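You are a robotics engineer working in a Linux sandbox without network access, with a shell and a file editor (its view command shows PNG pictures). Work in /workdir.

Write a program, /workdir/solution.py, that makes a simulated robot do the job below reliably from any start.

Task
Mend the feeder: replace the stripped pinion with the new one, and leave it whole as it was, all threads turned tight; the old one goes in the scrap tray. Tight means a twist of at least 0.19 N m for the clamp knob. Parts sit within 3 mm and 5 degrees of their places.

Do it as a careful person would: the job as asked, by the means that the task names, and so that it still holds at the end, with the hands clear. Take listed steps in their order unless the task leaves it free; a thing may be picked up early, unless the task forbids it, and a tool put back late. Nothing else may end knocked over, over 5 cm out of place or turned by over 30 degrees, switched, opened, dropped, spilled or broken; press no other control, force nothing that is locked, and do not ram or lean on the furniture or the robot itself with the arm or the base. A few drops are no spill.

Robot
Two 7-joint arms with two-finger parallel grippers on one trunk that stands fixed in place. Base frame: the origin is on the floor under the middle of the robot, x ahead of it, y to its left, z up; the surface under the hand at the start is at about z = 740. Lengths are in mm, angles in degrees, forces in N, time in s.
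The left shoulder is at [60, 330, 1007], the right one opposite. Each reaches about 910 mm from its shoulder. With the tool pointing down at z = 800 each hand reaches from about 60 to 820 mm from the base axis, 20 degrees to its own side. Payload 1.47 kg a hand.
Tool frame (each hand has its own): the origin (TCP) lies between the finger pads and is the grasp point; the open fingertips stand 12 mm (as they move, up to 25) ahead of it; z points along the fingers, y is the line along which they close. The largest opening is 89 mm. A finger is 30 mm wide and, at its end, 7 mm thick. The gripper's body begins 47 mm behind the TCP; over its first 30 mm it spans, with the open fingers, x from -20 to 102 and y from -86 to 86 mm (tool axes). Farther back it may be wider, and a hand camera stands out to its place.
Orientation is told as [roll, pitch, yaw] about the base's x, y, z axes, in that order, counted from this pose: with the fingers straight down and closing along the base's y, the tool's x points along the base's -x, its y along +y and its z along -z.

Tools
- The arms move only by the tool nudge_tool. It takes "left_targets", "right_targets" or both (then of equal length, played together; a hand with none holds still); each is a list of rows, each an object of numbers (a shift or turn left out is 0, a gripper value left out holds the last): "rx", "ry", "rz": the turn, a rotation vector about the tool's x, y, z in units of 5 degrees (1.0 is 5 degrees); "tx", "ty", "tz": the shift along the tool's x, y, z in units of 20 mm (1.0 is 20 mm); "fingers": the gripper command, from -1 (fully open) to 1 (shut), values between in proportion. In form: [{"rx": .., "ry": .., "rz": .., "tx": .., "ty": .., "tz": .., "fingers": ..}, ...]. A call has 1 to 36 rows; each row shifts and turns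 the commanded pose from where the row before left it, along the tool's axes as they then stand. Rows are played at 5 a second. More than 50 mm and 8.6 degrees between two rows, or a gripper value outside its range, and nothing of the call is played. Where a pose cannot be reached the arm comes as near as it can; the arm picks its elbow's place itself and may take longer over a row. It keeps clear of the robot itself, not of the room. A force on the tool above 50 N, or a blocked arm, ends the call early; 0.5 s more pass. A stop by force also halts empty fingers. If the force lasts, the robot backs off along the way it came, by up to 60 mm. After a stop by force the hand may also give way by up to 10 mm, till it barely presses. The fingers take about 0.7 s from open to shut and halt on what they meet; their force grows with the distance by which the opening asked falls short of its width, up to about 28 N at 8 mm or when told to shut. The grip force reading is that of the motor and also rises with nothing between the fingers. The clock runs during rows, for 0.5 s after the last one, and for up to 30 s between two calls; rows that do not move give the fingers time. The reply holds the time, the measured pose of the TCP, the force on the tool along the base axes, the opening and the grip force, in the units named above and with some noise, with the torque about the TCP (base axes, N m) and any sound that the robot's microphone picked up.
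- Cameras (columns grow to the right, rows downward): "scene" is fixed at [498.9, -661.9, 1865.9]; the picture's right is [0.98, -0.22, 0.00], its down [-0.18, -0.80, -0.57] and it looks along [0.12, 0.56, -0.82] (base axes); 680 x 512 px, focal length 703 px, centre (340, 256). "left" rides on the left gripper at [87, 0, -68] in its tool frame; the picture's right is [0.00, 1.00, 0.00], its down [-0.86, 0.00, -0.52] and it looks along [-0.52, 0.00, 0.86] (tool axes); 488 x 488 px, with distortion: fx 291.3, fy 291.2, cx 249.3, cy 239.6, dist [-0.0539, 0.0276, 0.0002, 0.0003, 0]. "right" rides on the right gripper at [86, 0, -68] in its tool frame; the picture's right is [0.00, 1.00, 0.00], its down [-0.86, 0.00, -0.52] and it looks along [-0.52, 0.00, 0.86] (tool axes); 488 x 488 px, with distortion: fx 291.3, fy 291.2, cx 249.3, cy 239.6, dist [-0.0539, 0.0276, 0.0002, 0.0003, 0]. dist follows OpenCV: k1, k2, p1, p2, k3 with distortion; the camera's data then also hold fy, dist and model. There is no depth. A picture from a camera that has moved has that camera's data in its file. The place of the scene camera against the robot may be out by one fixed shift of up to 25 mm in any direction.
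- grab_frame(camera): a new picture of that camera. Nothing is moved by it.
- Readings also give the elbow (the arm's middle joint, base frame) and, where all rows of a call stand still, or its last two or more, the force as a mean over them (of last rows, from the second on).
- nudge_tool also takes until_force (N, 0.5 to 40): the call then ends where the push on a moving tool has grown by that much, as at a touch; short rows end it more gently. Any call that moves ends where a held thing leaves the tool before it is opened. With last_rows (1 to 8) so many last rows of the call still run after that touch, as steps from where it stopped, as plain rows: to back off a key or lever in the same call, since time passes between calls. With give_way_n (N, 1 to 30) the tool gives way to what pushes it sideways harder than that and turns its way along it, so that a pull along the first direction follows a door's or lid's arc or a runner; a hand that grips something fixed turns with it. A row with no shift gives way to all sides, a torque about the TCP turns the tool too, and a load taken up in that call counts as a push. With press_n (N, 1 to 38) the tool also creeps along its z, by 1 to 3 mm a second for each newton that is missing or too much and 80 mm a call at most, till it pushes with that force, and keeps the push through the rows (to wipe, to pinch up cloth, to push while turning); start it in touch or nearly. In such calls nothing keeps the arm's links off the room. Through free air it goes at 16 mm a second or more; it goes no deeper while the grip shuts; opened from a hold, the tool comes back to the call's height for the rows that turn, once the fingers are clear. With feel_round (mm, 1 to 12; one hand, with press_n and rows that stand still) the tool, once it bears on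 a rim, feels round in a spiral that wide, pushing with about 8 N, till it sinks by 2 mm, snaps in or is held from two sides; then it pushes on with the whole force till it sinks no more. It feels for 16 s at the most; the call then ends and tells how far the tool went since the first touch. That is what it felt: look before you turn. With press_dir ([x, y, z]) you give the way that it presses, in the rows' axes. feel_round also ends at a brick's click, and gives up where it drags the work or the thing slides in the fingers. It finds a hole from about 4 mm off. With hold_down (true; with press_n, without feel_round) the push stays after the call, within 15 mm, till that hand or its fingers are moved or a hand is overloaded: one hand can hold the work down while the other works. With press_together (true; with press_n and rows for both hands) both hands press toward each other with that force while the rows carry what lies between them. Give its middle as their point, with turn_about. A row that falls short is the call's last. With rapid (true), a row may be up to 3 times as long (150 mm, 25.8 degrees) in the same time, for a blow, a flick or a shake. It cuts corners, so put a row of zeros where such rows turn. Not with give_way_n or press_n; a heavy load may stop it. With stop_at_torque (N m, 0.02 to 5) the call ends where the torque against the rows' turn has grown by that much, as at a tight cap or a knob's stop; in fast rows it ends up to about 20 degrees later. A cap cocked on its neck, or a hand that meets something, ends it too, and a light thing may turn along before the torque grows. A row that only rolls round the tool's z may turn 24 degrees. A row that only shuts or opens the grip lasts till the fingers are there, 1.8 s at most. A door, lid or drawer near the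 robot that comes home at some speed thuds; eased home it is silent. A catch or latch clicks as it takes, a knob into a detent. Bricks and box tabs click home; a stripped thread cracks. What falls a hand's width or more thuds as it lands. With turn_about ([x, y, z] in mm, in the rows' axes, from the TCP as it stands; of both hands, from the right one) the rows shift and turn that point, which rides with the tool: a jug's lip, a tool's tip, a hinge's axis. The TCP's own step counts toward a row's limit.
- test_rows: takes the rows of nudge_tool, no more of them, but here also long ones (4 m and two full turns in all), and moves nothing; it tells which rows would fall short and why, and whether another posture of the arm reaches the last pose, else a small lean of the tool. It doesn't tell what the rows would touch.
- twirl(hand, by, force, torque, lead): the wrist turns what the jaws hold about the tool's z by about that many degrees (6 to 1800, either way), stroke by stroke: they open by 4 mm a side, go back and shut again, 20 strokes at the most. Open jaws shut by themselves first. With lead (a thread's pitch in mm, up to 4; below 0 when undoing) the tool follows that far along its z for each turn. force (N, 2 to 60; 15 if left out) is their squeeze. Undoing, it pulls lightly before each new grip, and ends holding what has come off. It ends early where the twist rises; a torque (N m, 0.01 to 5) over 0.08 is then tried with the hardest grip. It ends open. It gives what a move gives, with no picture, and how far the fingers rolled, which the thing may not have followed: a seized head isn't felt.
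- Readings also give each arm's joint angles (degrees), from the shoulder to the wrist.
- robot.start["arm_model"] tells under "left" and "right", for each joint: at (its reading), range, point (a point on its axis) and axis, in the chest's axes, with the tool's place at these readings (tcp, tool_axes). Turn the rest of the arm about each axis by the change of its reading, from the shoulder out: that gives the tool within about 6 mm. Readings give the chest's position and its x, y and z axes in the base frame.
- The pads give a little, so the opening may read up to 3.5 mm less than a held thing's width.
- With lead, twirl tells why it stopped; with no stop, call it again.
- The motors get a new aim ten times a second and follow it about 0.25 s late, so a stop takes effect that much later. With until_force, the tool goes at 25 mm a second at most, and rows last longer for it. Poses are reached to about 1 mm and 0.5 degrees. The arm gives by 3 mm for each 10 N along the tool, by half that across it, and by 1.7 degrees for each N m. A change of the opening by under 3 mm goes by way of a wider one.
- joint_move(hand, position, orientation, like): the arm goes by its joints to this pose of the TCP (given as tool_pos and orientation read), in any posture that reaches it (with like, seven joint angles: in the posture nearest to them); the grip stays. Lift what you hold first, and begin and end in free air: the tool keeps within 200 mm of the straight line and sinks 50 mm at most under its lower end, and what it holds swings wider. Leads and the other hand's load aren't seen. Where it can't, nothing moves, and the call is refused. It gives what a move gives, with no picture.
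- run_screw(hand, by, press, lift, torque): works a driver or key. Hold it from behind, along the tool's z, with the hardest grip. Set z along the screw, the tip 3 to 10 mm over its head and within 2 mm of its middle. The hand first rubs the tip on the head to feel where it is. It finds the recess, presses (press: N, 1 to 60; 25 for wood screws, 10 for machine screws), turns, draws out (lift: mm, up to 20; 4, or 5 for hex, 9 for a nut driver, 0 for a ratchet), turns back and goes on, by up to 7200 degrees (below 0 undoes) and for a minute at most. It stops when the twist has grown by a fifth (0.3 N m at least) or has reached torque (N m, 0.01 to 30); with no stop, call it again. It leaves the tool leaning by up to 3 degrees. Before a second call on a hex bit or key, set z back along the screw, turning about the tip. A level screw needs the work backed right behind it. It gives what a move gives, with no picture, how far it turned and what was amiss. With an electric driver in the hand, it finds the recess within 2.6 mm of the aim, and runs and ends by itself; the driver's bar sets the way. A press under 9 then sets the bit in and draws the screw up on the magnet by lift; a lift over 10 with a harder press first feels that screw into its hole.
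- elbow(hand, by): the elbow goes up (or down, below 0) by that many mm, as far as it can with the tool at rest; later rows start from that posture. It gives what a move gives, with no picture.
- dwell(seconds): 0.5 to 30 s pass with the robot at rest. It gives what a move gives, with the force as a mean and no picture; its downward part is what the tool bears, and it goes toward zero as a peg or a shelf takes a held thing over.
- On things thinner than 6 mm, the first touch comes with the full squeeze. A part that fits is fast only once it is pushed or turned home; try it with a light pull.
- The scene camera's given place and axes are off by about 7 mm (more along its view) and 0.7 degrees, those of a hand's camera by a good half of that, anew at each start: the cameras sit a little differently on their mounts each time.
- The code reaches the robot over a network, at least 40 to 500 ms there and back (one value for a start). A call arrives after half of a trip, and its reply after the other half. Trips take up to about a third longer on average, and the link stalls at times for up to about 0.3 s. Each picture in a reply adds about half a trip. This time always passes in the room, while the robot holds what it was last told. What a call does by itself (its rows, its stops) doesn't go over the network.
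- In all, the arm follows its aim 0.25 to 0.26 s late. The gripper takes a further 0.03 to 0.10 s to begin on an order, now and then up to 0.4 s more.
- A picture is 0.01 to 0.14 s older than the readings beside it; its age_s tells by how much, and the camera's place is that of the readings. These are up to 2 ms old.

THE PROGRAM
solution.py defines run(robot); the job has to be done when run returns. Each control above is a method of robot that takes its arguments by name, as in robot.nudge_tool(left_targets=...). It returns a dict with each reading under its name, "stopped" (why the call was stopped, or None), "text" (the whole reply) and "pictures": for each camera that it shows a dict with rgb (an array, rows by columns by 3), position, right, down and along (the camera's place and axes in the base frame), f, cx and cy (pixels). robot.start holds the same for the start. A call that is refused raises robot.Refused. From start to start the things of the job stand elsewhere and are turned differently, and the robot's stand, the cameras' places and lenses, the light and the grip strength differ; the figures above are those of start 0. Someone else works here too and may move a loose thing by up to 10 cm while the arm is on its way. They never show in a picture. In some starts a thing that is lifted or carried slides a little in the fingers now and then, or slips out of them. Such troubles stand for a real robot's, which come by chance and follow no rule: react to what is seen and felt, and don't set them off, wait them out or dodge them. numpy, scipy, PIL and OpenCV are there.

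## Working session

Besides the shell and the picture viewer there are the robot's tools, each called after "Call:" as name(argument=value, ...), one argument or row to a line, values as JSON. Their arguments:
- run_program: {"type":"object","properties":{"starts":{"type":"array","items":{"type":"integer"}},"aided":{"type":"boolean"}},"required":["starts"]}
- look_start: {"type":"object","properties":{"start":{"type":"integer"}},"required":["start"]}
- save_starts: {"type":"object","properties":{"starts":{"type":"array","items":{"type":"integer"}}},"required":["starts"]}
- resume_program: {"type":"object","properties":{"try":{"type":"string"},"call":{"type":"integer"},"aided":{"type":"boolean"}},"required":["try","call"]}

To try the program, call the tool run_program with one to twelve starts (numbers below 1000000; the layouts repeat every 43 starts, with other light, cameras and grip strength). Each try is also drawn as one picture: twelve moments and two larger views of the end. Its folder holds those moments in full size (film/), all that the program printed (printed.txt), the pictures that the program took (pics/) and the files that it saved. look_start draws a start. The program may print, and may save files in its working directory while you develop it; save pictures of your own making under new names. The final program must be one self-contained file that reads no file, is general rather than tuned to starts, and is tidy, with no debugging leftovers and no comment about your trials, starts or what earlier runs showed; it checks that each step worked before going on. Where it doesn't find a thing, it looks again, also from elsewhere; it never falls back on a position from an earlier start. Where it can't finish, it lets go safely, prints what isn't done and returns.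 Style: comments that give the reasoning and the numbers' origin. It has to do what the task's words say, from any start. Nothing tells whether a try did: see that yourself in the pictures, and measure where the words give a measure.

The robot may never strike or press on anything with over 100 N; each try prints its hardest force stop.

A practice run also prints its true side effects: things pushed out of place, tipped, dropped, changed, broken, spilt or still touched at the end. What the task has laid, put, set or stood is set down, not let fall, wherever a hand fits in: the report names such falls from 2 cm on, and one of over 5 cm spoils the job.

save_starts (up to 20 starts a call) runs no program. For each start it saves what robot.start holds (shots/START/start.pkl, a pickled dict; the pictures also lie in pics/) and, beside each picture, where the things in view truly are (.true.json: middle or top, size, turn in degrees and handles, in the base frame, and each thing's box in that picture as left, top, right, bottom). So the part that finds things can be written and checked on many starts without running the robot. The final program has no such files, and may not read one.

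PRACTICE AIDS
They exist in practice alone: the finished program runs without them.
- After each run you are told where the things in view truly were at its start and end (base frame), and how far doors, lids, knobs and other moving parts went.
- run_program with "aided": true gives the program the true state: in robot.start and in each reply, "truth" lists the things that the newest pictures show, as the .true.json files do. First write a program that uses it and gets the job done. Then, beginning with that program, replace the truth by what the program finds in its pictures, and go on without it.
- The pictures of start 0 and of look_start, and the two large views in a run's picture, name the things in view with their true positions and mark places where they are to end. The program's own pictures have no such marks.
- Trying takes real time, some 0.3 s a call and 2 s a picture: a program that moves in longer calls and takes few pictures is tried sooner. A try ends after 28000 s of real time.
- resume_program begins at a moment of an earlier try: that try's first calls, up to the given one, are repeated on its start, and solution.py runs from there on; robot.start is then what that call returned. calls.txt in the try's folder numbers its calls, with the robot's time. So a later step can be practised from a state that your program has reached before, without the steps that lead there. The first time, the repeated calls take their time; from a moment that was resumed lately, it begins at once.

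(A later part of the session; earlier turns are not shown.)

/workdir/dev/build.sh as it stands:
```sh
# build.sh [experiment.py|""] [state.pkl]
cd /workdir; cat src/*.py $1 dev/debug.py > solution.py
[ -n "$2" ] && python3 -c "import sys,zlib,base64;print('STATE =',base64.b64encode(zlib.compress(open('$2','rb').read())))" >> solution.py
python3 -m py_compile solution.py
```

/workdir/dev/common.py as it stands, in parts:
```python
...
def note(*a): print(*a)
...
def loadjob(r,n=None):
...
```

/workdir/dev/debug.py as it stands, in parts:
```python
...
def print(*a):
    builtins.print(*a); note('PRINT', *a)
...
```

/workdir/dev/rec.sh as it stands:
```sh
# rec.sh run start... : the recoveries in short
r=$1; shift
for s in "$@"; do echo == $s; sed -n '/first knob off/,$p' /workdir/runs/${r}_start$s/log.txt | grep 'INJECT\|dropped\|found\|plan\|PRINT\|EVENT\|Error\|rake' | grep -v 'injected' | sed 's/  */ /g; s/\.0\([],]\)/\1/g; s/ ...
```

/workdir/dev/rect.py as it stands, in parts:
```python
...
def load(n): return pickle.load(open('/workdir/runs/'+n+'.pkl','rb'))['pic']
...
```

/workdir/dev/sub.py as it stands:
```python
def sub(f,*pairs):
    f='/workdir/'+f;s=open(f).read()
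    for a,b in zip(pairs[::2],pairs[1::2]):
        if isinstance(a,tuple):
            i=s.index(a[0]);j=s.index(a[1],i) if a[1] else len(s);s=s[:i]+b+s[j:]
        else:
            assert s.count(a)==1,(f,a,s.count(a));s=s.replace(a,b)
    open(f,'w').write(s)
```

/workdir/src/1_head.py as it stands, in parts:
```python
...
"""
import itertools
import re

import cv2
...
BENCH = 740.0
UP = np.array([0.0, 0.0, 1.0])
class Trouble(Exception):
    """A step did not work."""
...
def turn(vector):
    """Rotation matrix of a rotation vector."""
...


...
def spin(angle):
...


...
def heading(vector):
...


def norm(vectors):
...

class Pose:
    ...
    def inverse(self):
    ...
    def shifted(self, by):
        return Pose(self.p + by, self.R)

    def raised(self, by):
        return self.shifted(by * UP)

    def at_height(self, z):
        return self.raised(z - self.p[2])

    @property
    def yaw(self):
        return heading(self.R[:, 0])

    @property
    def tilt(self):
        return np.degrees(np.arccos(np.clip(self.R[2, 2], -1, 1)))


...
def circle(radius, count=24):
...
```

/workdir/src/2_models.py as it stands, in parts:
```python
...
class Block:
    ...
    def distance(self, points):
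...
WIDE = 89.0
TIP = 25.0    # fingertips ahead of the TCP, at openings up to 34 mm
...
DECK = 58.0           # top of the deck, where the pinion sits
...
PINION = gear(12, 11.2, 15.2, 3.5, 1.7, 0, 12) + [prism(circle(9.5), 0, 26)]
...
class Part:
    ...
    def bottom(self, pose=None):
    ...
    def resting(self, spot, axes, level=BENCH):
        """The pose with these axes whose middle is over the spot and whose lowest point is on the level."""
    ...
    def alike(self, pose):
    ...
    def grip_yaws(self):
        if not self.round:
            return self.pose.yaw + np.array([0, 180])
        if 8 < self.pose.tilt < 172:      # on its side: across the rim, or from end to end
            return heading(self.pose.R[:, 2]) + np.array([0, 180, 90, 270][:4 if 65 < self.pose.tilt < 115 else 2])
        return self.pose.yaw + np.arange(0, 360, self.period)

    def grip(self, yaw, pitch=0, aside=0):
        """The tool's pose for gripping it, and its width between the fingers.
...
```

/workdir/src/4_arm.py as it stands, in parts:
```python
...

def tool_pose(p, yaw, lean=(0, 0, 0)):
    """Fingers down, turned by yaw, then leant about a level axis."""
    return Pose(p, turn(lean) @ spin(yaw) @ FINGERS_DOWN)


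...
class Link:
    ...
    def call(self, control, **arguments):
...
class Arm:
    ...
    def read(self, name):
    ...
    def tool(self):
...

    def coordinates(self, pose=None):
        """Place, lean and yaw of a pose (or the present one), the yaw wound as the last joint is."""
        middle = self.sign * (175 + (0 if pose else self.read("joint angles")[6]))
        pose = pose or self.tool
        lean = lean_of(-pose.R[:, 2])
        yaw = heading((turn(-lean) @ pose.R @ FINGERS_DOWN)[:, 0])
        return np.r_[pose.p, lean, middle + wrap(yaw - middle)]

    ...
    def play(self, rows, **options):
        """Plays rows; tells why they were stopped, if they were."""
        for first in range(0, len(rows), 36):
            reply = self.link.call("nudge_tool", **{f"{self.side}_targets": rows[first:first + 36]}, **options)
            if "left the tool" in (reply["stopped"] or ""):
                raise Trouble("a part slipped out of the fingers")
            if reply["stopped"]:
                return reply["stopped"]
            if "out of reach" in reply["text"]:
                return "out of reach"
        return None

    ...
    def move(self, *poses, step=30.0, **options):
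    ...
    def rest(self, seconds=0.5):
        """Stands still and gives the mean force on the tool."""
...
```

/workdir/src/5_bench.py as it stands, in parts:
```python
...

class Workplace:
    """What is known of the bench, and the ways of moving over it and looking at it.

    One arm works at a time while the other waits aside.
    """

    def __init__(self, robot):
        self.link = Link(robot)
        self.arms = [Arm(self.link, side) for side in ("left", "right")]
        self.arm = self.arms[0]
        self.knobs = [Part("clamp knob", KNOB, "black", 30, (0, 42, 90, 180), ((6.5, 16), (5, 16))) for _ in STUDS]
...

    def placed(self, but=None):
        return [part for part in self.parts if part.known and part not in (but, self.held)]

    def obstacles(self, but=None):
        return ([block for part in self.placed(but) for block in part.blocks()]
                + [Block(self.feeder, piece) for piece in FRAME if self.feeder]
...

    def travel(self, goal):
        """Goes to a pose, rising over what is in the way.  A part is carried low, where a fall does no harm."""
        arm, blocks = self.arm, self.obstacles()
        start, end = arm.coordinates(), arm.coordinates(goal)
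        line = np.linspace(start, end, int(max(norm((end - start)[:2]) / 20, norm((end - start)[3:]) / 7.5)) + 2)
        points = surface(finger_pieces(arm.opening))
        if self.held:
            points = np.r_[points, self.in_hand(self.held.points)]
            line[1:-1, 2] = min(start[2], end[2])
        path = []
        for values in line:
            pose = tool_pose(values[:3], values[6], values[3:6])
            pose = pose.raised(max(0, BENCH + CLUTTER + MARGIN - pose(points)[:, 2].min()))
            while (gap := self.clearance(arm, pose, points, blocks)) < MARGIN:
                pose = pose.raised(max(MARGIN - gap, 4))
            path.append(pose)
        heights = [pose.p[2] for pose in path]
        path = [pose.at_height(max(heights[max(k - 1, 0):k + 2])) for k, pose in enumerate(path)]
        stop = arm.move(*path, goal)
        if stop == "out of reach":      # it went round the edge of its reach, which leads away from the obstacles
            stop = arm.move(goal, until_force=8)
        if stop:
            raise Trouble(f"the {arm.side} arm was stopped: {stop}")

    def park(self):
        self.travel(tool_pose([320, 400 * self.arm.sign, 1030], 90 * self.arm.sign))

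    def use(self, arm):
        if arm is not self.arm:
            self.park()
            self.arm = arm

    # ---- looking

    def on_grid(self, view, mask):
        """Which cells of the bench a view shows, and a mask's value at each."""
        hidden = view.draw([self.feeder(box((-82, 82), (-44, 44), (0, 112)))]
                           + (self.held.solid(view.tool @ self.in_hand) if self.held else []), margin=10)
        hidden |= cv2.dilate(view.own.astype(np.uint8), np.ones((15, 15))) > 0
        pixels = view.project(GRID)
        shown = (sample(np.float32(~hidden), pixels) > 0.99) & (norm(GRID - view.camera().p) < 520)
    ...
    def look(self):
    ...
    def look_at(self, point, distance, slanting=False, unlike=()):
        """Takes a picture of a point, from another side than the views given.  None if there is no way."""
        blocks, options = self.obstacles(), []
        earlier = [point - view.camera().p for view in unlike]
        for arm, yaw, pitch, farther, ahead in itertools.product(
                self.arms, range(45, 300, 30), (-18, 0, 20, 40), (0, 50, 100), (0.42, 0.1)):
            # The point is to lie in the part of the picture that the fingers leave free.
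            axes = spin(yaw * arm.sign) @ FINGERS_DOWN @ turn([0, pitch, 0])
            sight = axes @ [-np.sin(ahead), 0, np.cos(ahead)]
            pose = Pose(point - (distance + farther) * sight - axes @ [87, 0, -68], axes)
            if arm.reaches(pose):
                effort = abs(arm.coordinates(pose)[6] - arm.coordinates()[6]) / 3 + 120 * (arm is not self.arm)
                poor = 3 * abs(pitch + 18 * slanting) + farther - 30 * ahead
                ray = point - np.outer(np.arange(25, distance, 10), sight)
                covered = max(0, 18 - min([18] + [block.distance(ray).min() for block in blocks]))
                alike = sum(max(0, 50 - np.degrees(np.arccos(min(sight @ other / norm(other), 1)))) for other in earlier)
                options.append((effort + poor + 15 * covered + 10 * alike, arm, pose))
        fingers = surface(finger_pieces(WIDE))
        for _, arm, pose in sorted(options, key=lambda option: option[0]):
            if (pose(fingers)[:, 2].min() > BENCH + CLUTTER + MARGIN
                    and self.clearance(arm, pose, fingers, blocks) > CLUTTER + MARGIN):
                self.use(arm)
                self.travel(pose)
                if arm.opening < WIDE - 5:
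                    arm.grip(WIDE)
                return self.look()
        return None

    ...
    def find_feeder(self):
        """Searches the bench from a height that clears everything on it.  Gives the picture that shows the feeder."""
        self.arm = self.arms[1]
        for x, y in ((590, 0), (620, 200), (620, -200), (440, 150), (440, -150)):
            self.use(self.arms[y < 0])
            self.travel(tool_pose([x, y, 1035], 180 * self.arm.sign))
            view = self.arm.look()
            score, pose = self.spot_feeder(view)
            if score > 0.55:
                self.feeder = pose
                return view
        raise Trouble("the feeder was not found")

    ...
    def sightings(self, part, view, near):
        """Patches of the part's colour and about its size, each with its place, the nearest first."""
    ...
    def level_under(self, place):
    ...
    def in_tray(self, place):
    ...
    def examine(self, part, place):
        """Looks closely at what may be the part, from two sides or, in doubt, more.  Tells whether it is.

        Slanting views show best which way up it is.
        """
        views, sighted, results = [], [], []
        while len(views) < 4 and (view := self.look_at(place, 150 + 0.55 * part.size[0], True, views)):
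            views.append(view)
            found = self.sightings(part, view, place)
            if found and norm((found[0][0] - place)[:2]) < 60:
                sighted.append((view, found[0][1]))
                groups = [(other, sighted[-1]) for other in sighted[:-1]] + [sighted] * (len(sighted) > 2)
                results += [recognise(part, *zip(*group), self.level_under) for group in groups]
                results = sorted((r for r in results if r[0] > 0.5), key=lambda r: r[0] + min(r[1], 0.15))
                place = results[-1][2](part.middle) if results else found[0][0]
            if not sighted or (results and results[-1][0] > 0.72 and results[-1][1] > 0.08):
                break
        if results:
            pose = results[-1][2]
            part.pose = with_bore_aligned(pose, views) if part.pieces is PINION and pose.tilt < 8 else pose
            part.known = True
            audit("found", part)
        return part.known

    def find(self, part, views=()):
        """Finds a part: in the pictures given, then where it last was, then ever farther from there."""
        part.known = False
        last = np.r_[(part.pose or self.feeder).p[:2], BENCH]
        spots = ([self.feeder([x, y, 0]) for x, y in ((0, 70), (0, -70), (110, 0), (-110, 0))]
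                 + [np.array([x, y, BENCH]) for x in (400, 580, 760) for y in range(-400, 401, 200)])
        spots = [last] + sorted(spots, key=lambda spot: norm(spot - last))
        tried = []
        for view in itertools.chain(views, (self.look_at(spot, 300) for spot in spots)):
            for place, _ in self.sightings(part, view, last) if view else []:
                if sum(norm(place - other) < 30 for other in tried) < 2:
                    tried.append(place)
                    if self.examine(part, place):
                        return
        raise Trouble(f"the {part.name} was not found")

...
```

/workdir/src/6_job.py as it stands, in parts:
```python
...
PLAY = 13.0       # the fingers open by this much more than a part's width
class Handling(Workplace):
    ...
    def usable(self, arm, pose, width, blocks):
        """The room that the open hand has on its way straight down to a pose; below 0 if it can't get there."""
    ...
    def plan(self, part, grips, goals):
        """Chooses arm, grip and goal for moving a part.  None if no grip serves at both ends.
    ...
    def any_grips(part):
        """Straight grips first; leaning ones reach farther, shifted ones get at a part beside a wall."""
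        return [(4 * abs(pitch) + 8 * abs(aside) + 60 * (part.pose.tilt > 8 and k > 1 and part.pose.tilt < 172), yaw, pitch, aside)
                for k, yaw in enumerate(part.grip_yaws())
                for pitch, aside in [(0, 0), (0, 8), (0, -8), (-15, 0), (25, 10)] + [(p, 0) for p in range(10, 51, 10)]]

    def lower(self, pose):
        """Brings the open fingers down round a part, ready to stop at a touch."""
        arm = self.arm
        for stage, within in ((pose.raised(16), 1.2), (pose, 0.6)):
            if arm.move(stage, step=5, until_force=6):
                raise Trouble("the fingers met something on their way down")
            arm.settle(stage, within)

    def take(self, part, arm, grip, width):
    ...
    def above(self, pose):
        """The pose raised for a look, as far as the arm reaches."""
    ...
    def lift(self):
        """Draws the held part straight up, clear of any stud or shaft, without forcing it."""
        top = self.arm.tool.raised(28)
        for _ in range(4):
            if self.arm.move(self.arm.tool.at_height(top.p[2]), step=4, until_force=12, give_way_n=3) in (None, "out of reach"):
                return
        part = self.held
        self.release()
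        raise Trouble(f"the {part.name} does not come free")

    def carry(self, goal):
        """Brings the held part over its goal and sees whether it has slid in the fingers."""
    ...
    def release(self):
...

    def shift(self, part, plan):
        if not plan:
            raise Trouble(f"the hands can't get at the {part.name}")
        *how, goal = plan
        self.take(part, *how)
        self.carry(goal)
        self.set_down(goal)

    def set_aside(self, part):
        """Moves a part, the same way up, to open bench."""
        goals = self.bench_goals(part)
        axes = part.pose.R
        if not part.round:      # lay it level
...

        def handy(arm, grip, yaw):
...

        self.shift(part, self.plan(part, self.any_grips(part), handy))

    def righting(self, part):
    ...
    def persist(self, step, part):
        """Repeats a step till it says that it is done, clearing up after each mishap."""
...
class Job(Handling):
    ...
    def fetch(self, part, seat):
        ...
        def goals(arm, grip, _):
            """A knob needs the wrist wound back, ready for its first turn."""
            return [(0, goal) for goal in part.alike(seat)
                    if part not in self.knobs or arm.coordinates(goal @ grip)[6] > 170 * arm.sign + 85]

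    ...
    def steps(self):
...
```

```bash
cd /workdir && grep ' dwell r' runs/016_start20/trace.txt | awk '$1>300 && $1<460' | sed 's/seco=[0-9.]*//' | awk '{print $1,$5,$6,$12,$13,$14,$15,$16,$17,$18}' | sed -n '1~2p'; python3 - <<'E'
import glob,re,numpy as np
for f in sorted(glob.glob('/workdir/runs/01[56]_*/trace.txt')):
    o=[]
    for h in 'lr':
        J=np.array([eval(m[1]) for l in open(f) if l.split()[3:4]==[h] and (m:=re.search(r'J (\[.*?\])',l))])
        o.append('%s J1 %d..%d J2 %d..%d J3 %d..%d J5 %d..%d J7 %d..%d'%(h,*np.c_[J.min(0),J.max(0)][[0,1,2,4,6]].ravel()))
    print(f.split('/')[-2],*o)
import pickle;d=pickle.load(open('/workdir/shots/0/start.pkl','rb'))
for h in('left','right'):print(d['arm_model'][h])
E
```

```text
302 [494.7,-65.4,816.7] [-0.2,-0.1,-60.1] [11, 21, 22, 118, -11, 43, -81]
316 [631.7,-209.4,924.7] [0.3,-18.0,105.1] [10, 27, -6, 89, 22, 70, 71]
349 [566.7,-15.8,911.0] [0.0,-17.9,-164.8] [32, 45, -4, 58, 7, 94, 13]
355 [691.7,-130.9,925.3] [0.3,-17.8,-45.1] [20, 35, 3, 78, -20, 61, -103]
361 [578.4,-165.0,863.7] [0.0,-17.7,75.0] [32, 17, -20, 116, 32, 43, 95]
367 [518.2,-151.9,910.4] [0.0,-18.1,-44.7] [20, 4, 8, 124, -24, 49, -92]
373 [630.8,35.6,938.4] [0.1,20.2,165.0] [50, 34, -18, 80, -7, 54, 55]
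379 [435.0,-9.4,946.2] [-0.1,-0.1,164.9] [53, 6, -13, 114, 2, 61, 54]
385 [451.1,234.0,935.8] [0.3,19.9,165.0] [70, 44, -14, 64, -10, 69, 78]
398 [669.3,74.3,944.9] [0.2,19.0,-135.1] [176, -74, -89, 64, -81, 80, 16]
426 [529.5,40.1,909.3] [-0.1,-17.6,-45.1] [175, -75, -82, 86, -90, 109, -56]
433 [636.1,-87.7,910.2] [-0.1,-18.0,134.9] [160, -77, -87, 64, -61, 98, 92]
439 [551.0,-234.5,865.3] [0.2,-18.2,-105.1] [137, -71, -87, 103, -76, 106, -16]
445 [622.8,-153.1,909.8] [-0.1,-17.9,-135.0] [166, -71, -92, 60, -72, 115, 2]
453 [569.5,42.7,951.4] [0.0,-2.7,-45.4] [176, -67, -90, 70, -71, 99, -68]
015_start0 l J1 -32..73 J2 -49..61 J3 -57..37 J5 -31..59 J7 -127..161 r J1 -16..71 J2 -53..59 J3 -53..33 J5 -26..43 J7 -160..143
015_start1 l J1 -8..82 J2 -56..55 J3 -69..27 J5 -63..50 J7 -119..158 r J1 -20..75 J2 -47..59 J3 -41..41 J5 -26..27 J7 -169..143
015_start14 l J1 -162..-44 J2 -74..53 J3 28..149 J5 -25..82 J7 -144..153 r J1 -1..44 J2 -45..51 J3 -17..30 J5 -19..12 J7 -97..120
015_start18 l J1 -13..60 J2 -43..62 J3 -29..33 J5 -23..22 J7 -105..156 r J1 -24..54 J2 -50..65 J3 -46..38 J5 -27..74 J7 -163..138
015_start30 l J1 -24..75 J2 -52..50 J3 -70..33 J5 -119..52 J7 -126..176 r J1 -137..44 J2 -43..58 J3 -13..144 J5 -30..10 J7 -98..124
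015_start5 l J1 -6..58 J2 -54..63 J3 -37..26 J5 -26..92 J7 -101..161 r J1 -17..65 J2 -60..58 J3 -60..34 J5 -40..45 J7 -157..143
016_start11 l J1 -15..54 J2 -44..54 J3 -35..22 J5 -28..76 J7 -143..161 r J1 -17..51 J2 -47..61 J3 -40..34 J5 -29..46 J7 -160..128
016_start2 l J1 -34..72 J2 -45..57 J3 -55..67 J5 -86..48 J7 -106..159 r J1 -39..68 J2 -59..65 J3 -58..40 J5 -40..41 J7 -169..115
016_start20 l J1 -7..176 J2 -86..65 J3 -147..27 J5 -87..61 J7 -117..162 r J1 -16..176 J2 -99..46 J3 -122..40 J5 -92..41 J7 -175..159
016_start24 l J1 -3..86 J2 -62..64 J3 -75..32 J5 -34..50 J7 -129..176 r J1 -106..67 J2 -60..82 J3 -38..138 J5 -107..40 J7 -96..142
016_start27 l J1 1..51 J2 -45..63 J3 -46..24 J5 -21..34 J7 -114..162 r J1 -16..51 J2 -48..54 J3 -39..34 J5 -27..31 J7 -161..110
016_start3 l J1 -13..134 J2 -56..63 J3 -100..10 J5 -32..56 J7 -145..176 r J1 1..151 J2 -71..69 J3 -156..-6 J5 -69..88 J7 -161..114
{'at': [68.73, -30.98, -40.06, 124.94, -19.64, 80.33, -143.6], 'range': [[-175.0, 175.0], [-116.0, 118.0], [-175.0, 175.0], [-3.0, 181.0], [-175.0, 175.0], [-95.0, 178.0], [-175.0, 175.0]], 'point': [[60.0, 330.0, 0.0], [60.0, 330.0, 0.0], [5.3, 470.5, 251.2], [49.3, 450.7, 271.9], [346.4, 264.2, 286.3], [346.4, 264.2, 286.3], [407.6, 219.1, 189.3]], 'axis': [[0.0, 0.0, -1.0], [0.9319, 0.3627, 0.0], [0.1867, -0.4797, -0.8573], [0.5131, 0.7918, -0.3313], [-0.7937, 0.5846, 0.168], [0.5931, 0.8051, 0.0001], [-0.0001, -0.0001, 1.0]], 'slides': [False, False, False, False, False, False, False], 'tcp': [407.6, 219.1, 39.5], 'tool_axes': [[-1.0, -0.0004, -0.0001], [-0.0004, 1.0, 0.0001], [0.0001, 0.0001, -1.0]]}
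{'at': [81.25, -31.46, -48.13, 122.3, -23.25, 80.68, -138.34], 'range': [[-175.0, 175.0], [-116.0, 118.0], [-175.0, 175.0], [-3.0, 181.0], [-175.0, 175.0], [-95.0, 178.0], [-175.0, 175.0]], 'point': [[60.0, -330.0, 0.0], [60.0, -330.0, 0.0], [36.7, -481.1, 249.9], [79.9, -457.5, 268.2], [361.4, -248.2, 283.3], [361.4, -248.2, 283.3], [418.4, -197.7, 186.3]], 'axis': [[0.0, 0.0, 1.0], [-0.9884, 0.1521, 0.0], [-0.0794, -0.5158, 0.853], [-0.5631, 0.7293, 0.3886], [0.7377, 0.6556, -0.1613], [-0.6644, 0.7474, -0.001], [0.0011, -0.0003, -1.0]], 'slides': [False, False, False, False, False, False, False], 'tcp': [418.5, -197.8, 36.5], 'tool_axes': [[-1.0, 0.0003, -0.0011], [0.0003, 1.0, -0.0003], [0.0011, -0.0003, -1.0]]}
```

```bash
cd /workdir && grep -h 'nudge . .*\[3[12][0-9]\.[0-9],-\?\(39\|40\)[0-9]\.[0-9],10[23]' runs/01[56]_*/trace.txt | awk '{print $4,$13,$14,$15,$16,$17,$18,$19}' | sort | uniq -c | sort -k2,2 -k1,1nr | awk 'NR%5==1' | head -20; python3 - <<'E'
import pickle,glob,numpy as np
J=[]
for f in glob.glob('/workdir/shots/*/start.pkl'):
    d=pickle.load(open(f,'rb')); J+= [np.r_[d[h+'_joint angles'],d[h+'_tool_pos']] for h in('left','right')]
J=np.array(J);np.set_printoptions(precision=0,suppress=True,linewidth=150);print(len(J),J.min(0),J.max(0),np.sort(J[:,2])[::6])
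E
```

```text
      2 l [-4, -43, -8, 142, -5, 80, -100]
      1 l [-3, -43, -8, 142, -6, 80, -98]
      1 l [-8, -43, -5, 142, -3, 80, -101]
      1 l [1, -42, -11, 141, -8, 81, -97]
      1 l [14, -45, -21, 141, -15, 83, -89]
      1 l [30, -50, -30, 140, -23, 87, -79]
      1 l [37, -55, -34, 140, -27, 89, -74]
      1 l [5, -44, -14, 142, -10, 81, -94]
      1 l [7, -44, -16, 141, -11, 81, -93]
      2 r [-16, -42, 1, 142, 1, 80, -106]
      1 r [-13, -42, -2, 142, -1, 80, -104]
      1 r [-17, -42, 1, 142, 1, 80, -106]
      1 r [-23, -43, 6, 143, 4, 80, -110]
      1 r [11, -45, -19, 141, -13, 83, -90]
      1 r [20, -48, -25, 142, -18, 84, -85]
      1 r [34, -53, -32, 140, -26, 88, -76]
      1 r [39, -55, -34, 140, -28, 90, -72]
      1 r [47, -60, -38, 140, -33, 94, -67]
      1 r [92, -96, -37, 133, -52, 130, -33]
86 [ -84.  -52.  -66.   81.  -35.   72. -158.  342. -293. 1027.] [  95.    7.   67.  128.   28.   98.  155.  496.  339. 1136.] [-66. -50. -48. -46. -44. -42. -34. -24. -23. -21. -16. -15. -12.  -3.  22.]
```

```bash
cd /workdir && python3 - <<'E'
import sys; sys.path.insert(0,'dev')
from sub import sub
sub('src/1_head.py',"import itertools\nimport re\n","import contextlib\nimport itertools\nimport re\n")
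sub('src/4_arm.py',
'''    def coordinates(self''','''    @property
    def swivel(self):
        """How far the elbow has swung to one side."""
        return abs(self.read("joint angles")[2])

    def coordinates(self''')
sub('src/5_bench.py',
"""

class Workplace:""","""PARKED = [-15, -42, 0, 142, 0, 80, -105]      # the joints of a waiting arm, with the elbow straight up


class Workplace:""",
'''    def travel(self, goal):
        """Goes to a pose, rising over what is in the way.  A part is carried low, where a fall does no harm."""
''','''    def path(self, goal):
        """The way to a pose, rising over what lies between.  A part is carried low, where a fall does no harm."""
''',
("        path = [pose.at_height(max(heights","    # ---- looking"),
'''        return [pose.at_height(max(heights[max(k - 1, 0):k + 2])) for k, pose in enumerate(path)] + [goal]

    def travel(self, goal, within=4):
        """Goes to a pose.  A way that grazes the edge of the arm's reach ends a little off, and is taken up again."""
        for _ in range(3):
            stop = self.arm.move(*self.path(goal))
            if not stop or (stop == OUT_OF_REACH and norm(self.arm.tool.p - goal.p) < within):
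                return
            if stop != OUT_OF_REACH:
                break
        raise Trouble(f"the {self.arm.side} arm was stopped: {stop}")

    def park(self):
        """Takes the arm aside.  Its elbow wanders as it works, and is set upright again there."""
        arm = self.arm
        place, yaw = [320, 400 * arm.sign, 1030], 90 * arm.sign
        self.travel(tool_pose(place, yaw), within=80)
        if arm.swivel > 35:
            with contextlib.suppress(Trouble):      # it can also work as it is
                self.link.call("joint_move", hand=arm.side, position=place, orientation=[0, 0, yaw], like=PARKED)

    def use(self, arm):
        if arm is not self.arm:
            self.park()
            self.arm = arm
        if arm.swivel > 60:
            self.park()

''',
"""                self.use(arm)
                self.travel(pose)
                if arm.opening""","""                self.use(arm)
                self.travel(pose, within=30)
                if arm.opening""",
"""                self.travel(pose)
                views.append(arm.look())""","""                self.travel(pose, within=30)
                views.append(arm.look())""",
"""180 * self.arm.sign))
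            view = self.arm.look()""","""180 * self.arm.sign), within=30)
            view = self.arm.look()""",
"""            pose = results[-1][2]
""","""            pose = results[-1][2]
            if part is self.bridge:      # its ends look alike; most likely it has turned the shorter way
                pose = max(part.alike(pose), key=lambda alike: alike.R[:, 0] @ part.pose.R[:, 0])
""",
("        tried = []\n        for view in itertools.chain","        raise Trouble(f\"the {part.name} was not found\")"),
'''        looks = itertools.chain(((view, last) for view in views), ((self.look_at(spot, 300), spot) for spot in spots))
        tried = []
        for view, spot in looks:
            for place, _ in self.sightings(part, view, spot) if view else []:
                if norm(place - spot) < 180 + part.size[0] and sum(norm(place - other) < 30 for other in tried) < 2:
                    tried.append(place)
                    if self.examine(part, place):
                        return
''')
sub('src/4_arm.py',
'''                return "out of reach"''','''                return OUT_OF_REACH''',
'''            if "out of reach" in reply''','''            if OUT_OF_REACH in reply''',
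'''def tool_pose(''','''OUT_OF_REACH = "out of reach"


def tool_pose(''')
sub('src/6_job.py',
'in (None, "out of reach")','in (None, OUT_OF_REACH)',
("        return [(4 * abs(pitch) + 8","    def lower("),
'''        yaws = [(0, yaw) for yaw in part.grip_yaws()]
        if part.round:      # gripped any other way it may turn in the fingers, but it comes along
            yaws += [(150 if angle % 90 else 60, yaws[0][1] + angle) for angle in range(15, 360, 15)]
        return [(cost + 4 * abs(pitch) + 8 * abs(aside), yaw, pitch, aside) for cost, yaw in yaws
                for pitch, aside in [(0, 8), (0, -8), (-15, 0), (25, 10)] + [(p, 0) for p in range(0, 51, 10)]]

''',
'''            """A knob needs the wrist wound back, ready for its first turn."""
            return [(0, goal) for goal in part.alike(seat)
''','''            """The bridge is best put back as it was; a knob needs the wrist wound back, ready for its first turn."""
            return [(300 * k * (part is self.bridge), goal) for k, goal in enumerate(part.alike(seat))
''')
sub('src/2_models.py',
("        if 8 < self.pose.tilt < 172:","        return self.pose.yaw + np.arange"),
'''        if 8 < self.pose.tilt < 172:      # on its side: across the rim
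            return heading(self.pose.R[:, 2]) + np.array([0, 180])
''')
E
cd dev; cat > t11.py <<'E'
from common import *
import common,time
common.note=lambda *a:None
rng=np.random.default_rng(0)
class Got(Exception): pass
def trial(job,part,spot,level):
    tilt=rng.choice(part.rests if part.pieces is not PINION else [0,108,108,108,180])
    part.pose=part.resting(spot,spin(rng.uniform(0,360))@turn([tilt,0,0]),level); part.known=True
    g=min(b.distance(part.pose(part.points)+[0,0,.5]).min() for b in job.obstacles(part))
    if g<-0.1: return None
    def shift(p,plan): raise Got(bool(plan))
    job.shift=shift
    try: job.set_aside(part)
    except Got as e: return e.args[0]
    except Exception: return False
for r in ((15,5),(16,2)):
  for which in ('knob','new'):
    for where in ('tray','wall','deck'):
        job=loadjob(r)
        part=job.knobs[1] if which=='knob' else job.new
        if which=='new': job.bridge.known=job.knobs[0].known=False
        res=[];t=time.time()
        for _ in range(400):
            if len(res)>=14: break
            if where=='tray': o=trial(job,part,job.tray.pose([rng.uniform(-40,40),rng.uniform(-35,35),0]),744.2)
            if where=='wall': o=trial(job,part,job.feeder([rng.uniform(-90,90),rng.choice([-1,1])*rng.uniform(50,62),0]),740)
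            if where=='deck': o=trial(job,part,job.feeder([rng.uniform(-75,75),rng.uniform(-38,38),0]),job.feeder.p[2]+DECK)
            if o is not None: res.append(o)
        print(r,which,where,sum(res),len(res),'%.1fs'%((time.time()-t)/max(1,len(res))))
E
python3 t11.py
```

```text
Still running in the background as job /tmp/bash_jobs.1000/882382d59a0e (pid 3598).
```

```bash
cat /tmp/bash_jobs.1000/882382d59a0e/stdout /tmp/bash_jobs.1000/882382d59a0e/stderr; top -bn1 | head -12
```

```text
(15, 5) knob tray 1 14 6.2s
(15, 5) knob wall 9 14 2.9s
(15, 5) knob deck 7 14 3.8s
(15, 5) new tray 5 14 4.0s
(15, 5) new wall 8 14 2.6s
(15, 5) new deck 14 14 1.2s
(16, 2) knob tray 3 14 5.1s
(16, 2) knob wall 13 14 3.9s
(16, 2) knob deck 8 14 4.6s
(16, 2) new tray 6 14 3.9s
(16, 2) new wall 14 14 2.6s
(16, 2) new deck 12 14 2.1s
top - 15:26:08 up  2:36,  0 users,  load average: 0.26, 0.69, 0.52
Tasks: 79 total, 1 running, 78 sleep, 0 d-sleep, 0 stopped, 0 zombie
%Cpu(s):  0.0 us,  2.3 sy,  0.0 ni, 95.3 id,  0.0 wa,  0.0 hi,  2.3 si,  0.0 st 
MiB Mem :   3984.8 total,   3687.9 free,    333.9 used,    174.1 buff/cache     
MiB Swap:      0.0 total,      0.0 free,      0.0 used.   3650.9 avail Mem 

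  PID USER      PR  NI    VIRT    RES    SHR S  %CPU  %MEM     TIME+ COMMAND
  438 root      20   0   21052  15400   5608 S   5.0   0.4   0:51.54 python3.13
    1 root      10 -10   65740  13388  10088 S   0.0   0.3   0:38.72 process_a+
    2 root      20   0       0      0      0 S   0.0   0.0   0:00.00 kthreadd
    3 root      20   0       0      0      0 S   0.0   0.0   0:00.00 pool_work+
    4 root       0 -20       0      0      0 I   0.0   0.0   0:00.00 kworker/R+
```

```bash
cd /workdir && python3 - <<'E'
import sys; sys.path.insert(0,'dev')
from sub import sub
sub('src/5_bench.py',
'''    def placed(self, but=None):
        return [part for part in self.parts if part.known and part not in (but, self.held)]

    def obstacles(self, but=None):
        return ([block for part in self.placed(but)''','''    def placed(self, *but):
        return [part for part in self.parts if part.known and part not in (*but, self.held)]

    def obstacles(self, *but):
        return ([block for part in self.placed(*but)''')
sub('src/6_job.py',
'''    def shift(self, part, plan):
        if not plan:
            raise Trouble(f"the hands can't get at the {part.name}")
''','''    def shift(self, part, plan):
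''',
'''        self.shift(part, self.plan(part, self.any_grips(part), handy))
''','''        if plan := self.plan(part, self.any_grips(part), handy):
            self.shift(part, plan)
        else:
            self.draw_out(part)

    def draw_out(self, part):
        """Draws a part that the fingers can't get round away from the walls, with the shut fingertips on top of it."""
        middle, top = part.pose(part.middle), part.pose(part.corners)[:, 2].max()
        walls, blocks = self.obstacles(part, self.old), self.obstacles(part)      # the old pinion can be pushed along
        ways = [way for length in (6, 12, 20) for way in np.c_[circle(length), np.zeros(24)]
                if self.level_under(middle + way * (1 + 5 / length)) == self.level_under(middle)]
        way = min(ways, key=lambda way: sum(np.exp(-wall.distance(middle + way) / 15) for wall in walls), default=0 * UP)
        poses = [tool_pose(middle + ahead * way, yaw).at_height(top + TIP) for ahead in (0, 0.3) for yaw in range(0, 360, 15)]
        room, arm, pose = max(((min(self.usable(arm, pose, -PLAY, blocks), 2), arm, pose)
                               for pose in poses for arm in self.arms), key=lambda option: option[0])
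        if room < 0 or not ways:
            part.known = False
            raise Trouble(f"the hands can't get at the {part.name}")
        self.use(arm)
        self.travel(self.above(pose))
        arm.grip(0)
        part.known = False
        if arm.move(pose.raised(8), step=5, until_force=4) or arm.move(pose.raised(-6), step=1.5, until_force=3):
            arm.move(arm.tool.shifted(way), step=2, press_n=3)
        arm.move(self.above(arm.tool), step=10)
        arm.grip(WIDE)
        if self.in_tray(middle) and self.in_tray(self.old.pose.p):
            self.find(self.old)
''')
E
cat > dev/x_tray.py <<'E'

# practice only: puts the knob and the new pinion in awkward places and has them fetched back
def experiment(job, steps):
    rng = np.random.default_rng(int(abs(job.link.robot.start['left_tool_pos'][0] * 1000)))
    def stand(part):
        if abs(part.bottom() - BENCH) < 1.5 and not job.in_tray(part.pose.p): return True
        job.set_aside(part); part.known = False
    def toss(part, off, h):
        spot = job.tray.pose([*off, 0])
        goals = [(0, part.resting(spot, spin(y) @ part.pose.R, BENCH + h)) for y in range(0, 360, 30)]
        def go(part):
            *how, goal = job.plan(part, job.any_grips(part), lambda *_: goals)
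            job.take(part, *how); job.carry(goal)
            job.arm.move(goal @ job.in_hand.inverse()); job.release(); job.arm.rest(2)
            note('INJECT toss', part.name, off); return True
        job.persist(go, part)
    def swap():
        job.find(job.new); job.old, job.new = job.new, job.old
        job.new.colour = 'beige'
    k = job.knobs[1]
    out = steps[:2] + [('pinion in', toss, job.new, (0, 0), 5), ('swap', swap)]
    for i in range(4):
        a = rng.uniform(0, 6.28); off = np.clip(45 * np.array([np.cos(a), np.sin(a)]), [-34, -29], [34, 29])
        out += [('toss', toss, k, off, 32), ('stand', job.persist, stand, k)]
    return out
E
sh dev/build.sh dev/x_tray.py
```

```text
(no output)
```

Call:
run_program(
  starts=[0,20,7,9],
  aided=true,
)

```text
start 0: the program ran to its end; ended at 867 s after 382 calls; force stops 0; side effects: none; picture: runs/017_start0/film.png
truly, at the start (base frame, mm): new pinion middle [538.0, 52.0, 753.0], turned 97.0 degrees; gear bridge middle [655.0, 50.0, 836.0], turned -90.0 degrees; clamp knob middle [655.0, 116.0, 843.0], turned -90.0 degrees; clamp knob middle [655.0, -16.0, 843.0], turned -90.0 degrees; stripped pinion middle [655.0, 80.0, 811.0], turned -90.0 degrees; scrap tray top [579.0, -123.0, 744.0], turned -110.0 degrees; scrap tray middle [579.0, -123.0, 755.0], turned -110.0 degrees; yellow relay middle [605.0, 445.0, 753.0], turned -84.0 degrees; pad packet middle [725.0, 310.0, 751.0], turned -100.0 degrees; clip packet middle [685.0, -410.0, 751.0], turned -1.0 degrees
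truly, at the end (base frame, mm): new pinion middle [458.0, -66.0, 753.0], turned 98.0 degrees; gear bridge middle [655.0, 50.0, 836.0], turned -90.0 degrees; clamp knob middle [655.0, 116.0, 843.0], turned -90.0 degrees; clamp knob middle [470.0, -95.0, 748.0], turned -2.0 degrees; stripped pinion middle [655.0, 80.0, 811.0], turned -90.0 degrees; scrap tray top [579.0, -122.0, 744.0], turned -110.0 degrees; yellow relay middle [605.0, 445.0, 753.0], turned -84.0 degrees; terminal block middle [605.0, 505.0, 751.0], turned -94.0 degrees; terminal block middle [605.0, 560.0, 751.0], turned -85.0 degrees
Trying again: the fingers met something on their way down.
Trying again: the fingers met something on their way down.
Trying again: the fingers met something on their way down.
Trying again: the fingers met something on their way down.
Trying again: the fingers met something on their way down.
Trying again: the fingers met something on their way down.
Trying again: the fingers met something on their way down.
Trying again: the fingers met something on their way down.
Trying again: the fingers met something on their way down.
Trying again: the fingers met something on their way down.
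Stopped because the fingers met something on their way down. Not done: toss; stand; toss; stand.

start 20: the program ran to its end; ended at 1221 s after 539 calls; force stops 0; side effects: none; picture: runs/017_start20/film.png
truly, at the start (base frame, mm): new pinion middle [510.0, -137.0, 753.0], turned -115.0 degrees; gear bridge middle [605.0, -50.0, 836.0], turned -90.0 degrees; clamp knob middle [605.0, 16.0, 843.0], turned -90.0 degrees; clamp knob middle [605.0, -116.0, 843.0], turned -90.0 degrees; stripped pinion middle [605.0, -20.0, 811.0], turned -90.0 degrees; scrap tray top [552.0, -272.0, 744.0], turned -118.0 degrees; scrap tray middle [552.0, -272.0, 755.0], turned -118.0 degrees
truly, at the end (base frame, mm): new pinion middle [551.0, -252.0, 757.0], turned -117.0 degrees; gear bridge middle [605.0, -50.0, 836.0], turned -90.0 degrees; clamp knob middle [605.0, 16.0, 843.0], turned -90.0 degrees; clamp knob middle [482.0, -143.0, 753.0], turned 98.0 degrees; stripped pinion middle [605.0, -20.0, 811.0], turned -90.0 degrees; scrap tray top [552.0, -268.0, 744.0], turned -118.0 degrees; scrap tray middle [552.0, -268.0, 755.0], turned -118.0 degrees; leaflet middle [815.0, -83.0, 873.0], turned -106.0 degrees; terminal block middle [555.0, 405.0, 751.0], turned -94.0 degrees; yellow relay middle [555.0, 345.0, 753.0], turned -84.0 degrees; terminal block middle [555.0, 460.0, 751.0], turned -85.0 degrees; clip packet middle [635.0, -510.0, 751.0], turned -1.0 degrees; pad packet middle [675.0, 210.0, 751.0], turned -100.0 degrees
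Trying again: the clamp knob is no longer where it was.
Trying again: the clamp knob is no longer where it was.
Trying again: the clamp knob is no longer where it was.
Trying again: the clamp knob is no longer where it was.
The feeder is mended.

start 7: the program ran to its end; ended at 1046 s after 483 calls; force stops 0; side effects: none; picture: runs/017_start7/film.png
truly, at the start (base frame, mm): new pinion middle [437.0, -86.0, 753.0], turned 99.0 degrees; gear bridge middle [605.0, -50.0, 836.0], turned -90.0 degrees; clamp knob middle [605.0, 16.0, 843.0], turned -90.0 degrees; clamp knob middle [605.0, -116.0, 843.0], turned -90.0 degrees; stripped pinion middle [605.0, -20.0, 811.0], turned -90.0 degrees; scrap tray top [543.0, -251.0, 744.0], turned -73.0 degrees; scrap tray middle [543.0, -251.0, 755.0], turned -73.0 degrees; leaflet middle [772.0, -118.0, 873.0], turned -87.0 degrees; clip packet middle [635.0, -510.0, 751.0], turned -1.0 degrees
truly, at the end (base frame, mm): gear bridge middle [605.0, -50.0, 836.0], turned -90.0 degrees; clamp knob middle [605.0, 16.0, 843.0], turned -90.0 degrees; clamp knob middle [395.0, -235.0, 748.0], turned 16.0 degrees; stripped pinion middle [605.0, -20.0, 811.0], turned -90.0 degrees; scrap tray middle [548.0, -245.0, 755.0], turned -73.0 degrees; clip packet middle [635.0, -510.0, 751.0], turned -1.0 degrees; yellow relay middle [555.0, 345.0, 753.0], turned -84.0 degrees; leaflet middle [772.0, -118.0, 873.0], turned -87.0 degrees
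Trying again: the clamp knob is no longer where it was.
The feeder is mended.

start 9: the program ran to its end; ended at 1624 s after 738 calls; force stops 0; side effects: none; picture: runs/017_start9/film.png
truly, at the start (base frame, mm): new pinion middle [737.0, -169.0, 753.0], turned 31.0 degrees; gear bridge middle [605.0, -100.0, 836.0], turned -90.0 degrees; clamp knob middle [605.0, -34.0, 843.0], turned -90.0 degrees; clamp knob middle [605.0, -166.0, 843.0], turned -90.0 degrees; stripped pinion middle [605.0, -70.0, 811.0], turned -90.0 degrees; scrap tray top [620.0, -304.0, 744.0], turned -102.0 degrees; yellow relay middle [555.0, 295.0, 753.0], turned -84.0 degrees; scrap tray middle [620.0, -304.0, 755.0], turned -102.0 degrees; pad packet middle [675.0, 160.0, 751.0], turned -100.0 degrees
truly, at the end (base frame, mm): new pinion middle [623.0, -295.0, 757.0], turned 34.0 degrees; gear bridge middle [605.0, -100.0, 836.0], turned -90.0 degrees; clamp knob middle [605.0, -34.0, 843.0], turned -90.0 degrees; clamp knob middle [647.0, -289.0, 754.0], turned -30.0 degrees; stripped pinion middle [605.0, -70.0, 811.0], turned -90.0 degrees; scrap tray top [627.0, -312.0, 744.0], turned -101.0 degrees; terminal block middle [555.0, 355.0, 751.0], turned -94.0 degrees; yellow relay middle [555.0, 295.0, 753.0], turned -84.0 degrees; scrap tray middle [627.0, -312.0, 755.0], turned -101.0 degrees; clip packet middle [635.0, -560.0, 751.0], turned -1.0 degrees
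Trying again: the grip on the clamp knob reads 0.0 mm, not 26.
Trying again: the clamp knob is no longer where it was.
Trying again: the fingers met something on their way down.
Trying again: the clamp knob is no longer where it was.
Trying again: the clamp knob is no longer where it was.
Trying again: the fingers met something on their way down.
Trying again: the hands can't get at the clamp knob.
Trying again: the fingers met something on their way down.
Trying again: the fingers met something on their way down.
Trying again: the fingers met something on their way down.
Trying again: the hands can't get at the clamp knob.
Trying again: the fingers met something on their way down.
Trying again: the fingers met something on their way down.
Trying again: the fingers met something on their way down.
Trying again: the fingers met something on their way down.
Stopped because the fingers met something on their way down. Not done: stand.
```

```bash
cd /workdir && sed -i 's/\/first knob off\//\/first knob off\//; s/|rake/|rake/' dev/rec.sh; sh dev/rec.sh 017 0 | sed -n 1,28p | cut -c1-140; grep -m2 -B3 'met something' runs/017_start0/trace.txt | cut -c1-200; sh dev/rec.sh 017 9 | grep -v 'found new' | cut -c1-125 | head -60
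```

```text
== 0
78 plan new pinion 1 right [ 538.43 52.08 780. 0. -0. 0. -113.46] [ 578.92 -122.84 785. 0. -0. 0. -113.46]
95 INJECT toss new pinion (0, 0)
105 found new pinion true ([579, -118, 757], 99, 0) err [-0.4 -0. 0. ] yaw -0.8 tilt 0.0
105 plan knob 1 right [ 510.95 -20.42 771.5 0. -0. 0. -130.1 ] [ 595.08 -163.65 803.5 0. -0. 0. -130.1 ]
122 INJECT toss knob [-32.94 -29. ]
132 found knob true ([595, -165, 752], -4, 0) err [-0.3 0.5 0. ] yaw 4.0 tilt 0.0
149 found new pinion true ([579, -118, 757], 99, 0) err [-0.4 0.3 0. ] yaw -0.4 tilt 0.0
164 found knob true ([586, -148, 752], -4, 0) err [-0.2 0.1 0. ] yaw 4.0 tilt 0.0
164 plan knob 456 right [ 583.32 -138.55 778.06 -48.3 -12.94 0. -255. ] [ 427.48 -80.6 774.06 -48.3 -12.94 0. -255. ]
196 found knob true ([430, -90, 748], -4, 0) err [ 0.4 -0.2 0. ] yaw 4.0 tilt 0.0
196 plan knob 0 right [ 430.35 -90.23 771.5 0. -0. 0. -120. ] [ 599.79 -150.52 803.5 0. -0. 0. -120. ]
213 INJECT toss knob [-19. -29.]
223 found knob true ([601, -151, 752], -2, 0) err [0.4 0.3 0. ] yaw 2.0 tilt 0.0
241 found new pinion true ([576, -113, 757], 98, 0) err [-0.4 -0.2 0. ] yaw -0.5 tilt 0.0
253 found knob true ([586, -137, 752], -2, 0) err [ 0.5 -0.3 0. ] yaw 2.0 tilt 0.0
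253 plan knob 185 right [ 582.52 -130.4 775.5 0. -0. 0. -60. ] [466. -88.07 771.5 0. -0. 0. -60. ]
290 found knob true ([470, -95, 748], -2, 0) err [0. 0.4 0. ] yaw -10.0 tilt 0.0
290 plan knob 1 right [ 470.03 -94.58 771.5 0. -0. 0. -132. ] [ 559.73 -90.48 803.5 0. -0. 0. -132. ]
295 PRINT Trying again: the fingers met something on their way down.
297 plan knob 1 right [ 470.41 -94.47 771.5 0. -0. 0. -132. ] [ 559.73 -90.48 803.5 0. -0. 0. -132. ]
308 PRINT Trying again: the fingers met something on their way down.
310 plan knob 1 right [ 470.22 -94.52 771.5 0. -0. 0. -132. ] [ 559.73 -90.48 803.5 0. -0. 0. -132. ]
315 PRINT Trying again: the fingers met something on their way down.
317 plan knob 1 right [ 470.17 -94.56 771.5 0. -0. 0. -132. ] [ 559.73 -90.48 803.5 0. -0. 0. -132. ]
322 PRINT Trying again: the fingers met something on their way down.
324 plan knob 1 right [ 470.17 -94.36 771.5 0. -0. 0. -132. ] [ 559.73 -90.48 803.5 0. -0. 0. -132. ]
329 PRINT Trying again: the fingers met something on their way down.
## confirm clamp knob v060 0.92 [0.38 0.11 0.  ]
##    confirmed clamp knob true ([470.0, -95.0, 748.0], -2.0, 0) err [0.4 0.5 0. ] yaw -10.0 tilt 0.0
295 734.9 nudge r targ=6 forc=6 [469.5,-93.8,790.0] [0.0,0.4,-131.9] [-0.7,-0.4,0.9] [-0.01,0.01,0.02] 38.7 0.0 J [13, 18, 17, 128, -8, 35, -12] stopped in row 6 (right hand): the force on the tool ch
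## PRINT Trying again: the fingers met something on their way down.
--
306 749.7 nudge r targ=1 [470.7,-93.5,789.5] [-0.2,0.0,-131.9] [-3.1,-0.3,14.0] [0.31,0.25,0.07] 40.1 2.9 J [13, 18, 17, 127, -8, 36, -12] 
307 750.6 nudge r targ=1 [470.5,-93.4,789.4] [-0.2,0.2,-131.8] [-3.2,0.9,14.9] [0.34,0.28,0.07] 40.1 3.0 J [13, 18, 17, 127, -8, 36, -12] 
308 751.7 nudge r targ=4 forc=6 [470.8,-93.1,789.7] [-0.4,0.3,-131.8] [-0.3,0.1,2.7] [0.03,0.03,0.02] 38.6 0.3 J [13, 18, 17, 128, -8, 35, -12] stopped in row 2 (right hand): the force on the tool cha
## PRINT Trying again: the fingers met something on their way down.
== 9
80 plan new pinion 45 right [ 736.53 -169.43 780. 0. -0. 0. -119.09] [ 620.42 -303.67 785. 0. -0. 0. -119.09]
97 INJECT toss new pinion (0, 0)
107 plan knob 2 right [ 499.03 -160.13 771.5 0. -0. 0. -100.6 ] [ 607.46 -335.7 803.5 0. -0. 0. -100.6 ]
114 PRINT Trying again: the grip on the knob reads 0.0 mm, not 26.
127 found knob true ([401, -172, 748], -13, 0) err [-0.1 -0.1 0. ] yaw 1.0 tilt 0.0
127 plan knob 1 right [ 400.92 -172.09 771.5 0. -0. 0. -132. ] [ 607.46 -335.7 803.5 0. -0. 0. -130.6 ]
144 INJECT toss knob [-34. 6.14]
154 found knob true ([608, -334, 752], -11, 0) err [-0. -0.4 0. ] yaw 5.0 tilt 0.0
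179 found knob true ([618, -317, 752], -11, 0) err [-0.6 0.5 0. ] yaw -7.0 tilt 0.0
179 plan knob 57 right [ 615.75 -321.6 777.72 -9.51 3.09 0. -288. ] [ 483.35 -180.09 773.72 -9.51 3.09 0. -288. ]
183 PRINT Trying again: the knob is no longer where it was.
195 found knob true ([618, -317, 752], -11, 0) err [-0.5 0.4 0. ] yaw 11.0 tilt 0.0
195 plan knob 77 right [ 614.83 -321.22 777.72 -8.66 5. 0. -300. ] [ 482.33 -179.63 773.72 -8.66 5. 0. -300. ]
223 found knob true ([485, -173, 748], -11, 0) err [-0.2 -0.3 0. ] yaw 11.0 tilt 0.0
223 plan knob 0 right [ 484.76 -173.31 771.5 0. -0. 0. -120. ] [ 615.18 -337.31 803.5 0. -0. 0. -120. ]
246 INJECT toss knob [-34. -1.75]
256 found knob true ([616, -337, 752], -14, 0) err [0.3 0.3 0. ] yaw 14.0 tilt 0.0
256 plan knob 110 right [ 616.29 -328.65 775.5 0. -0. 0. -90. ] [ 485. -167. 771.5 0. -0. 0. -90. ]
286 found knob true ([485, -175, 748], -14, 0) err [ 0.1 -0.3 0. ] yaw 14.0 tilt 0.0
286 plan knob 0 right [ 485.1 -175.31 771.5 0. -0. 0. -120. ] [ 590.26 -306.23 803.5 0. -0. 0. -120. ]
303 INJECT toss knob [-8.67 29. ]
313 found knob true ([587, -307, 752], -20, 0) err [ 0.3 -0. 0. ] yaw 2.0 tilt 0.0
338 found knob true ([605, -306, 752], -20, 0) err [ 0.3 -0.1 0. ] yaw -10.0 tilt 0.0
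338 plan knob 156 right [ 597.3 -306.06 775.5 0. -0. 0. -180. ] [ 478.07 -171. 771.5 0. -0. 0. -210. ]
353 PRINT Trying again: the fingers met something on their way down.
355 plan knob 154 right [ 597.3 -306.57 775.5 0. -0. 0. -180. ] [ 478.07 -171. 771.5 0. -0. 0. -210. ]
359 PRINT Trying again: the knob is no longer where it was.
371 found knob true ([604, -317, 752], -20, 0) err [-0. 0.4 0. ] yaw 14.0 tilt 0.0
371 plan knob 282 right [ 608.12 -313.22 777.72 6.29 -7.77 0. -141. ] [ 489.16 -171.64 773.72 6.29 -7.77 0. -141. ]
375 PRINT Trying again: the knob is no longer where it was.
387 found knob true ([604, -317, 752], -20, 0) err [0.3 0.4 0. ] yaw 14.0 tilt 0.0
387 plan knob 276 right [ 608.43 -313.2 777.72 6.29 -7.77 0. -141. ] [ 489.16 -171.64 773.72 6.29 -7.77 0. -141. ]
419 found knob true ([485, -175, 748], -20, 0) err [ 0.1 -0.1 0. ] yaw 2.0 tilt 0.0
419 plan knob 1 right [ 485.14 -175.12 771.5 0. -0. 0. -108. ] [ 651.67 -295.89 803.5 0. -0. 0. -108. ]
437 INJECT toss knob [ 14. -29.]
453 found knob true ([659, -296, 757], -110, 90) err [-0.2 0.1 0.1] yaw 0.0 tilt 90.0
478 found knob true ([645, -293, 755], -30, 22) err [ 0.9 -0.7 0.5] yaw 3.0 tilt 17.3
478 plan knob 335 right [ 638.76 -294.95 777.35 0. 0. -0. -170.28] [ 509.64 -160.58 771.74 0. -0. 0. -50.28]
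485 PRINT Trying again: the fingers met something on their way down.
487 PRINT Trying again: the hands can't get at the knob.
505 found knob true ([645, -293, 755], -30, 22) err [ 0.9 -0.5 3.8] yaw -4.4 tilt 158.6
505 plan knob 340 right [ 637.26 -295.65 775.93 -0. -0. 0. -165.03] [ 441.37 -202.11 768.97 -0. -0. 0. -165.03]
511 PRINT Trying again: the fingers met something on their way down.
513 plan knob 338 right [ 636.82 -295.77 775.93 -0. -0. 0. -165.03] [ 441.37 -202.11 768.97 -0. -0. 0. -165.03]
524 PRINT Trying again: the fingers met something on their way down.
526 plan knob 352 right [ 637.46 -294.7 775.93 -0. -0. 0. -165.03] [ 441.37 -202.11 768.97 -0. -0. 0. -165.03]
531 PRINT Trying again: the fingers met something on their way down.
533 PRINT Trying again: the hands can't get at the knob.
551 found knob true ([645, -291, 755], -29, 22) err [ 0.8 -3.3 2.1] yaw -1.0 tilt 90.0
581 found knob true ([645, -291, 755], -29, 22) err [ 0.9 -3.1 2.1] yaw -1.0 tilt 90.0
611 found knob true ([645, -291, 755], -30, 22) err [0.9 0.4 3.3] yaw -0.5 tilt 162.8
641 found knob true ([644, -292, 754], -28, 22) err [2.7 1.7 5.5] yaw 1.9 tilt 111.6
641 plan knob 335 right [ 637.5 -293.43 778.05 0. -0. 0. -168.94] [ 497.67 -148.59 773.28 -0. -0. 0. -228.94]
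647 PRINT Trying again: the fingers met something on their way down.
679 found knob true ([645, -292, 754], -28, 22) err [ 1.3 -2.9 3.1] yaw -2.0 tilt 90.0
711 found knob true ([645, -291, 754], -30, 22) err [-0.3 -0.7 0.8] yaw 13.6 tilt 23.7
711 plan knob 514 right [ 638.04 -293.92 776.63 -0. 0. 0. -163.5 ] [ 510.24 -159.69 772.03 0. -0. 0. -43.5 ]
717 PRINT Trying again: the fingers met something on their way down.
719 plan knob 506 right [ 637.34 -294.21 776.63 -0. 0. 0. -163.5 ] [ 510.24 -159.69 772.03 0. -0. 0. -43.5 ]
```

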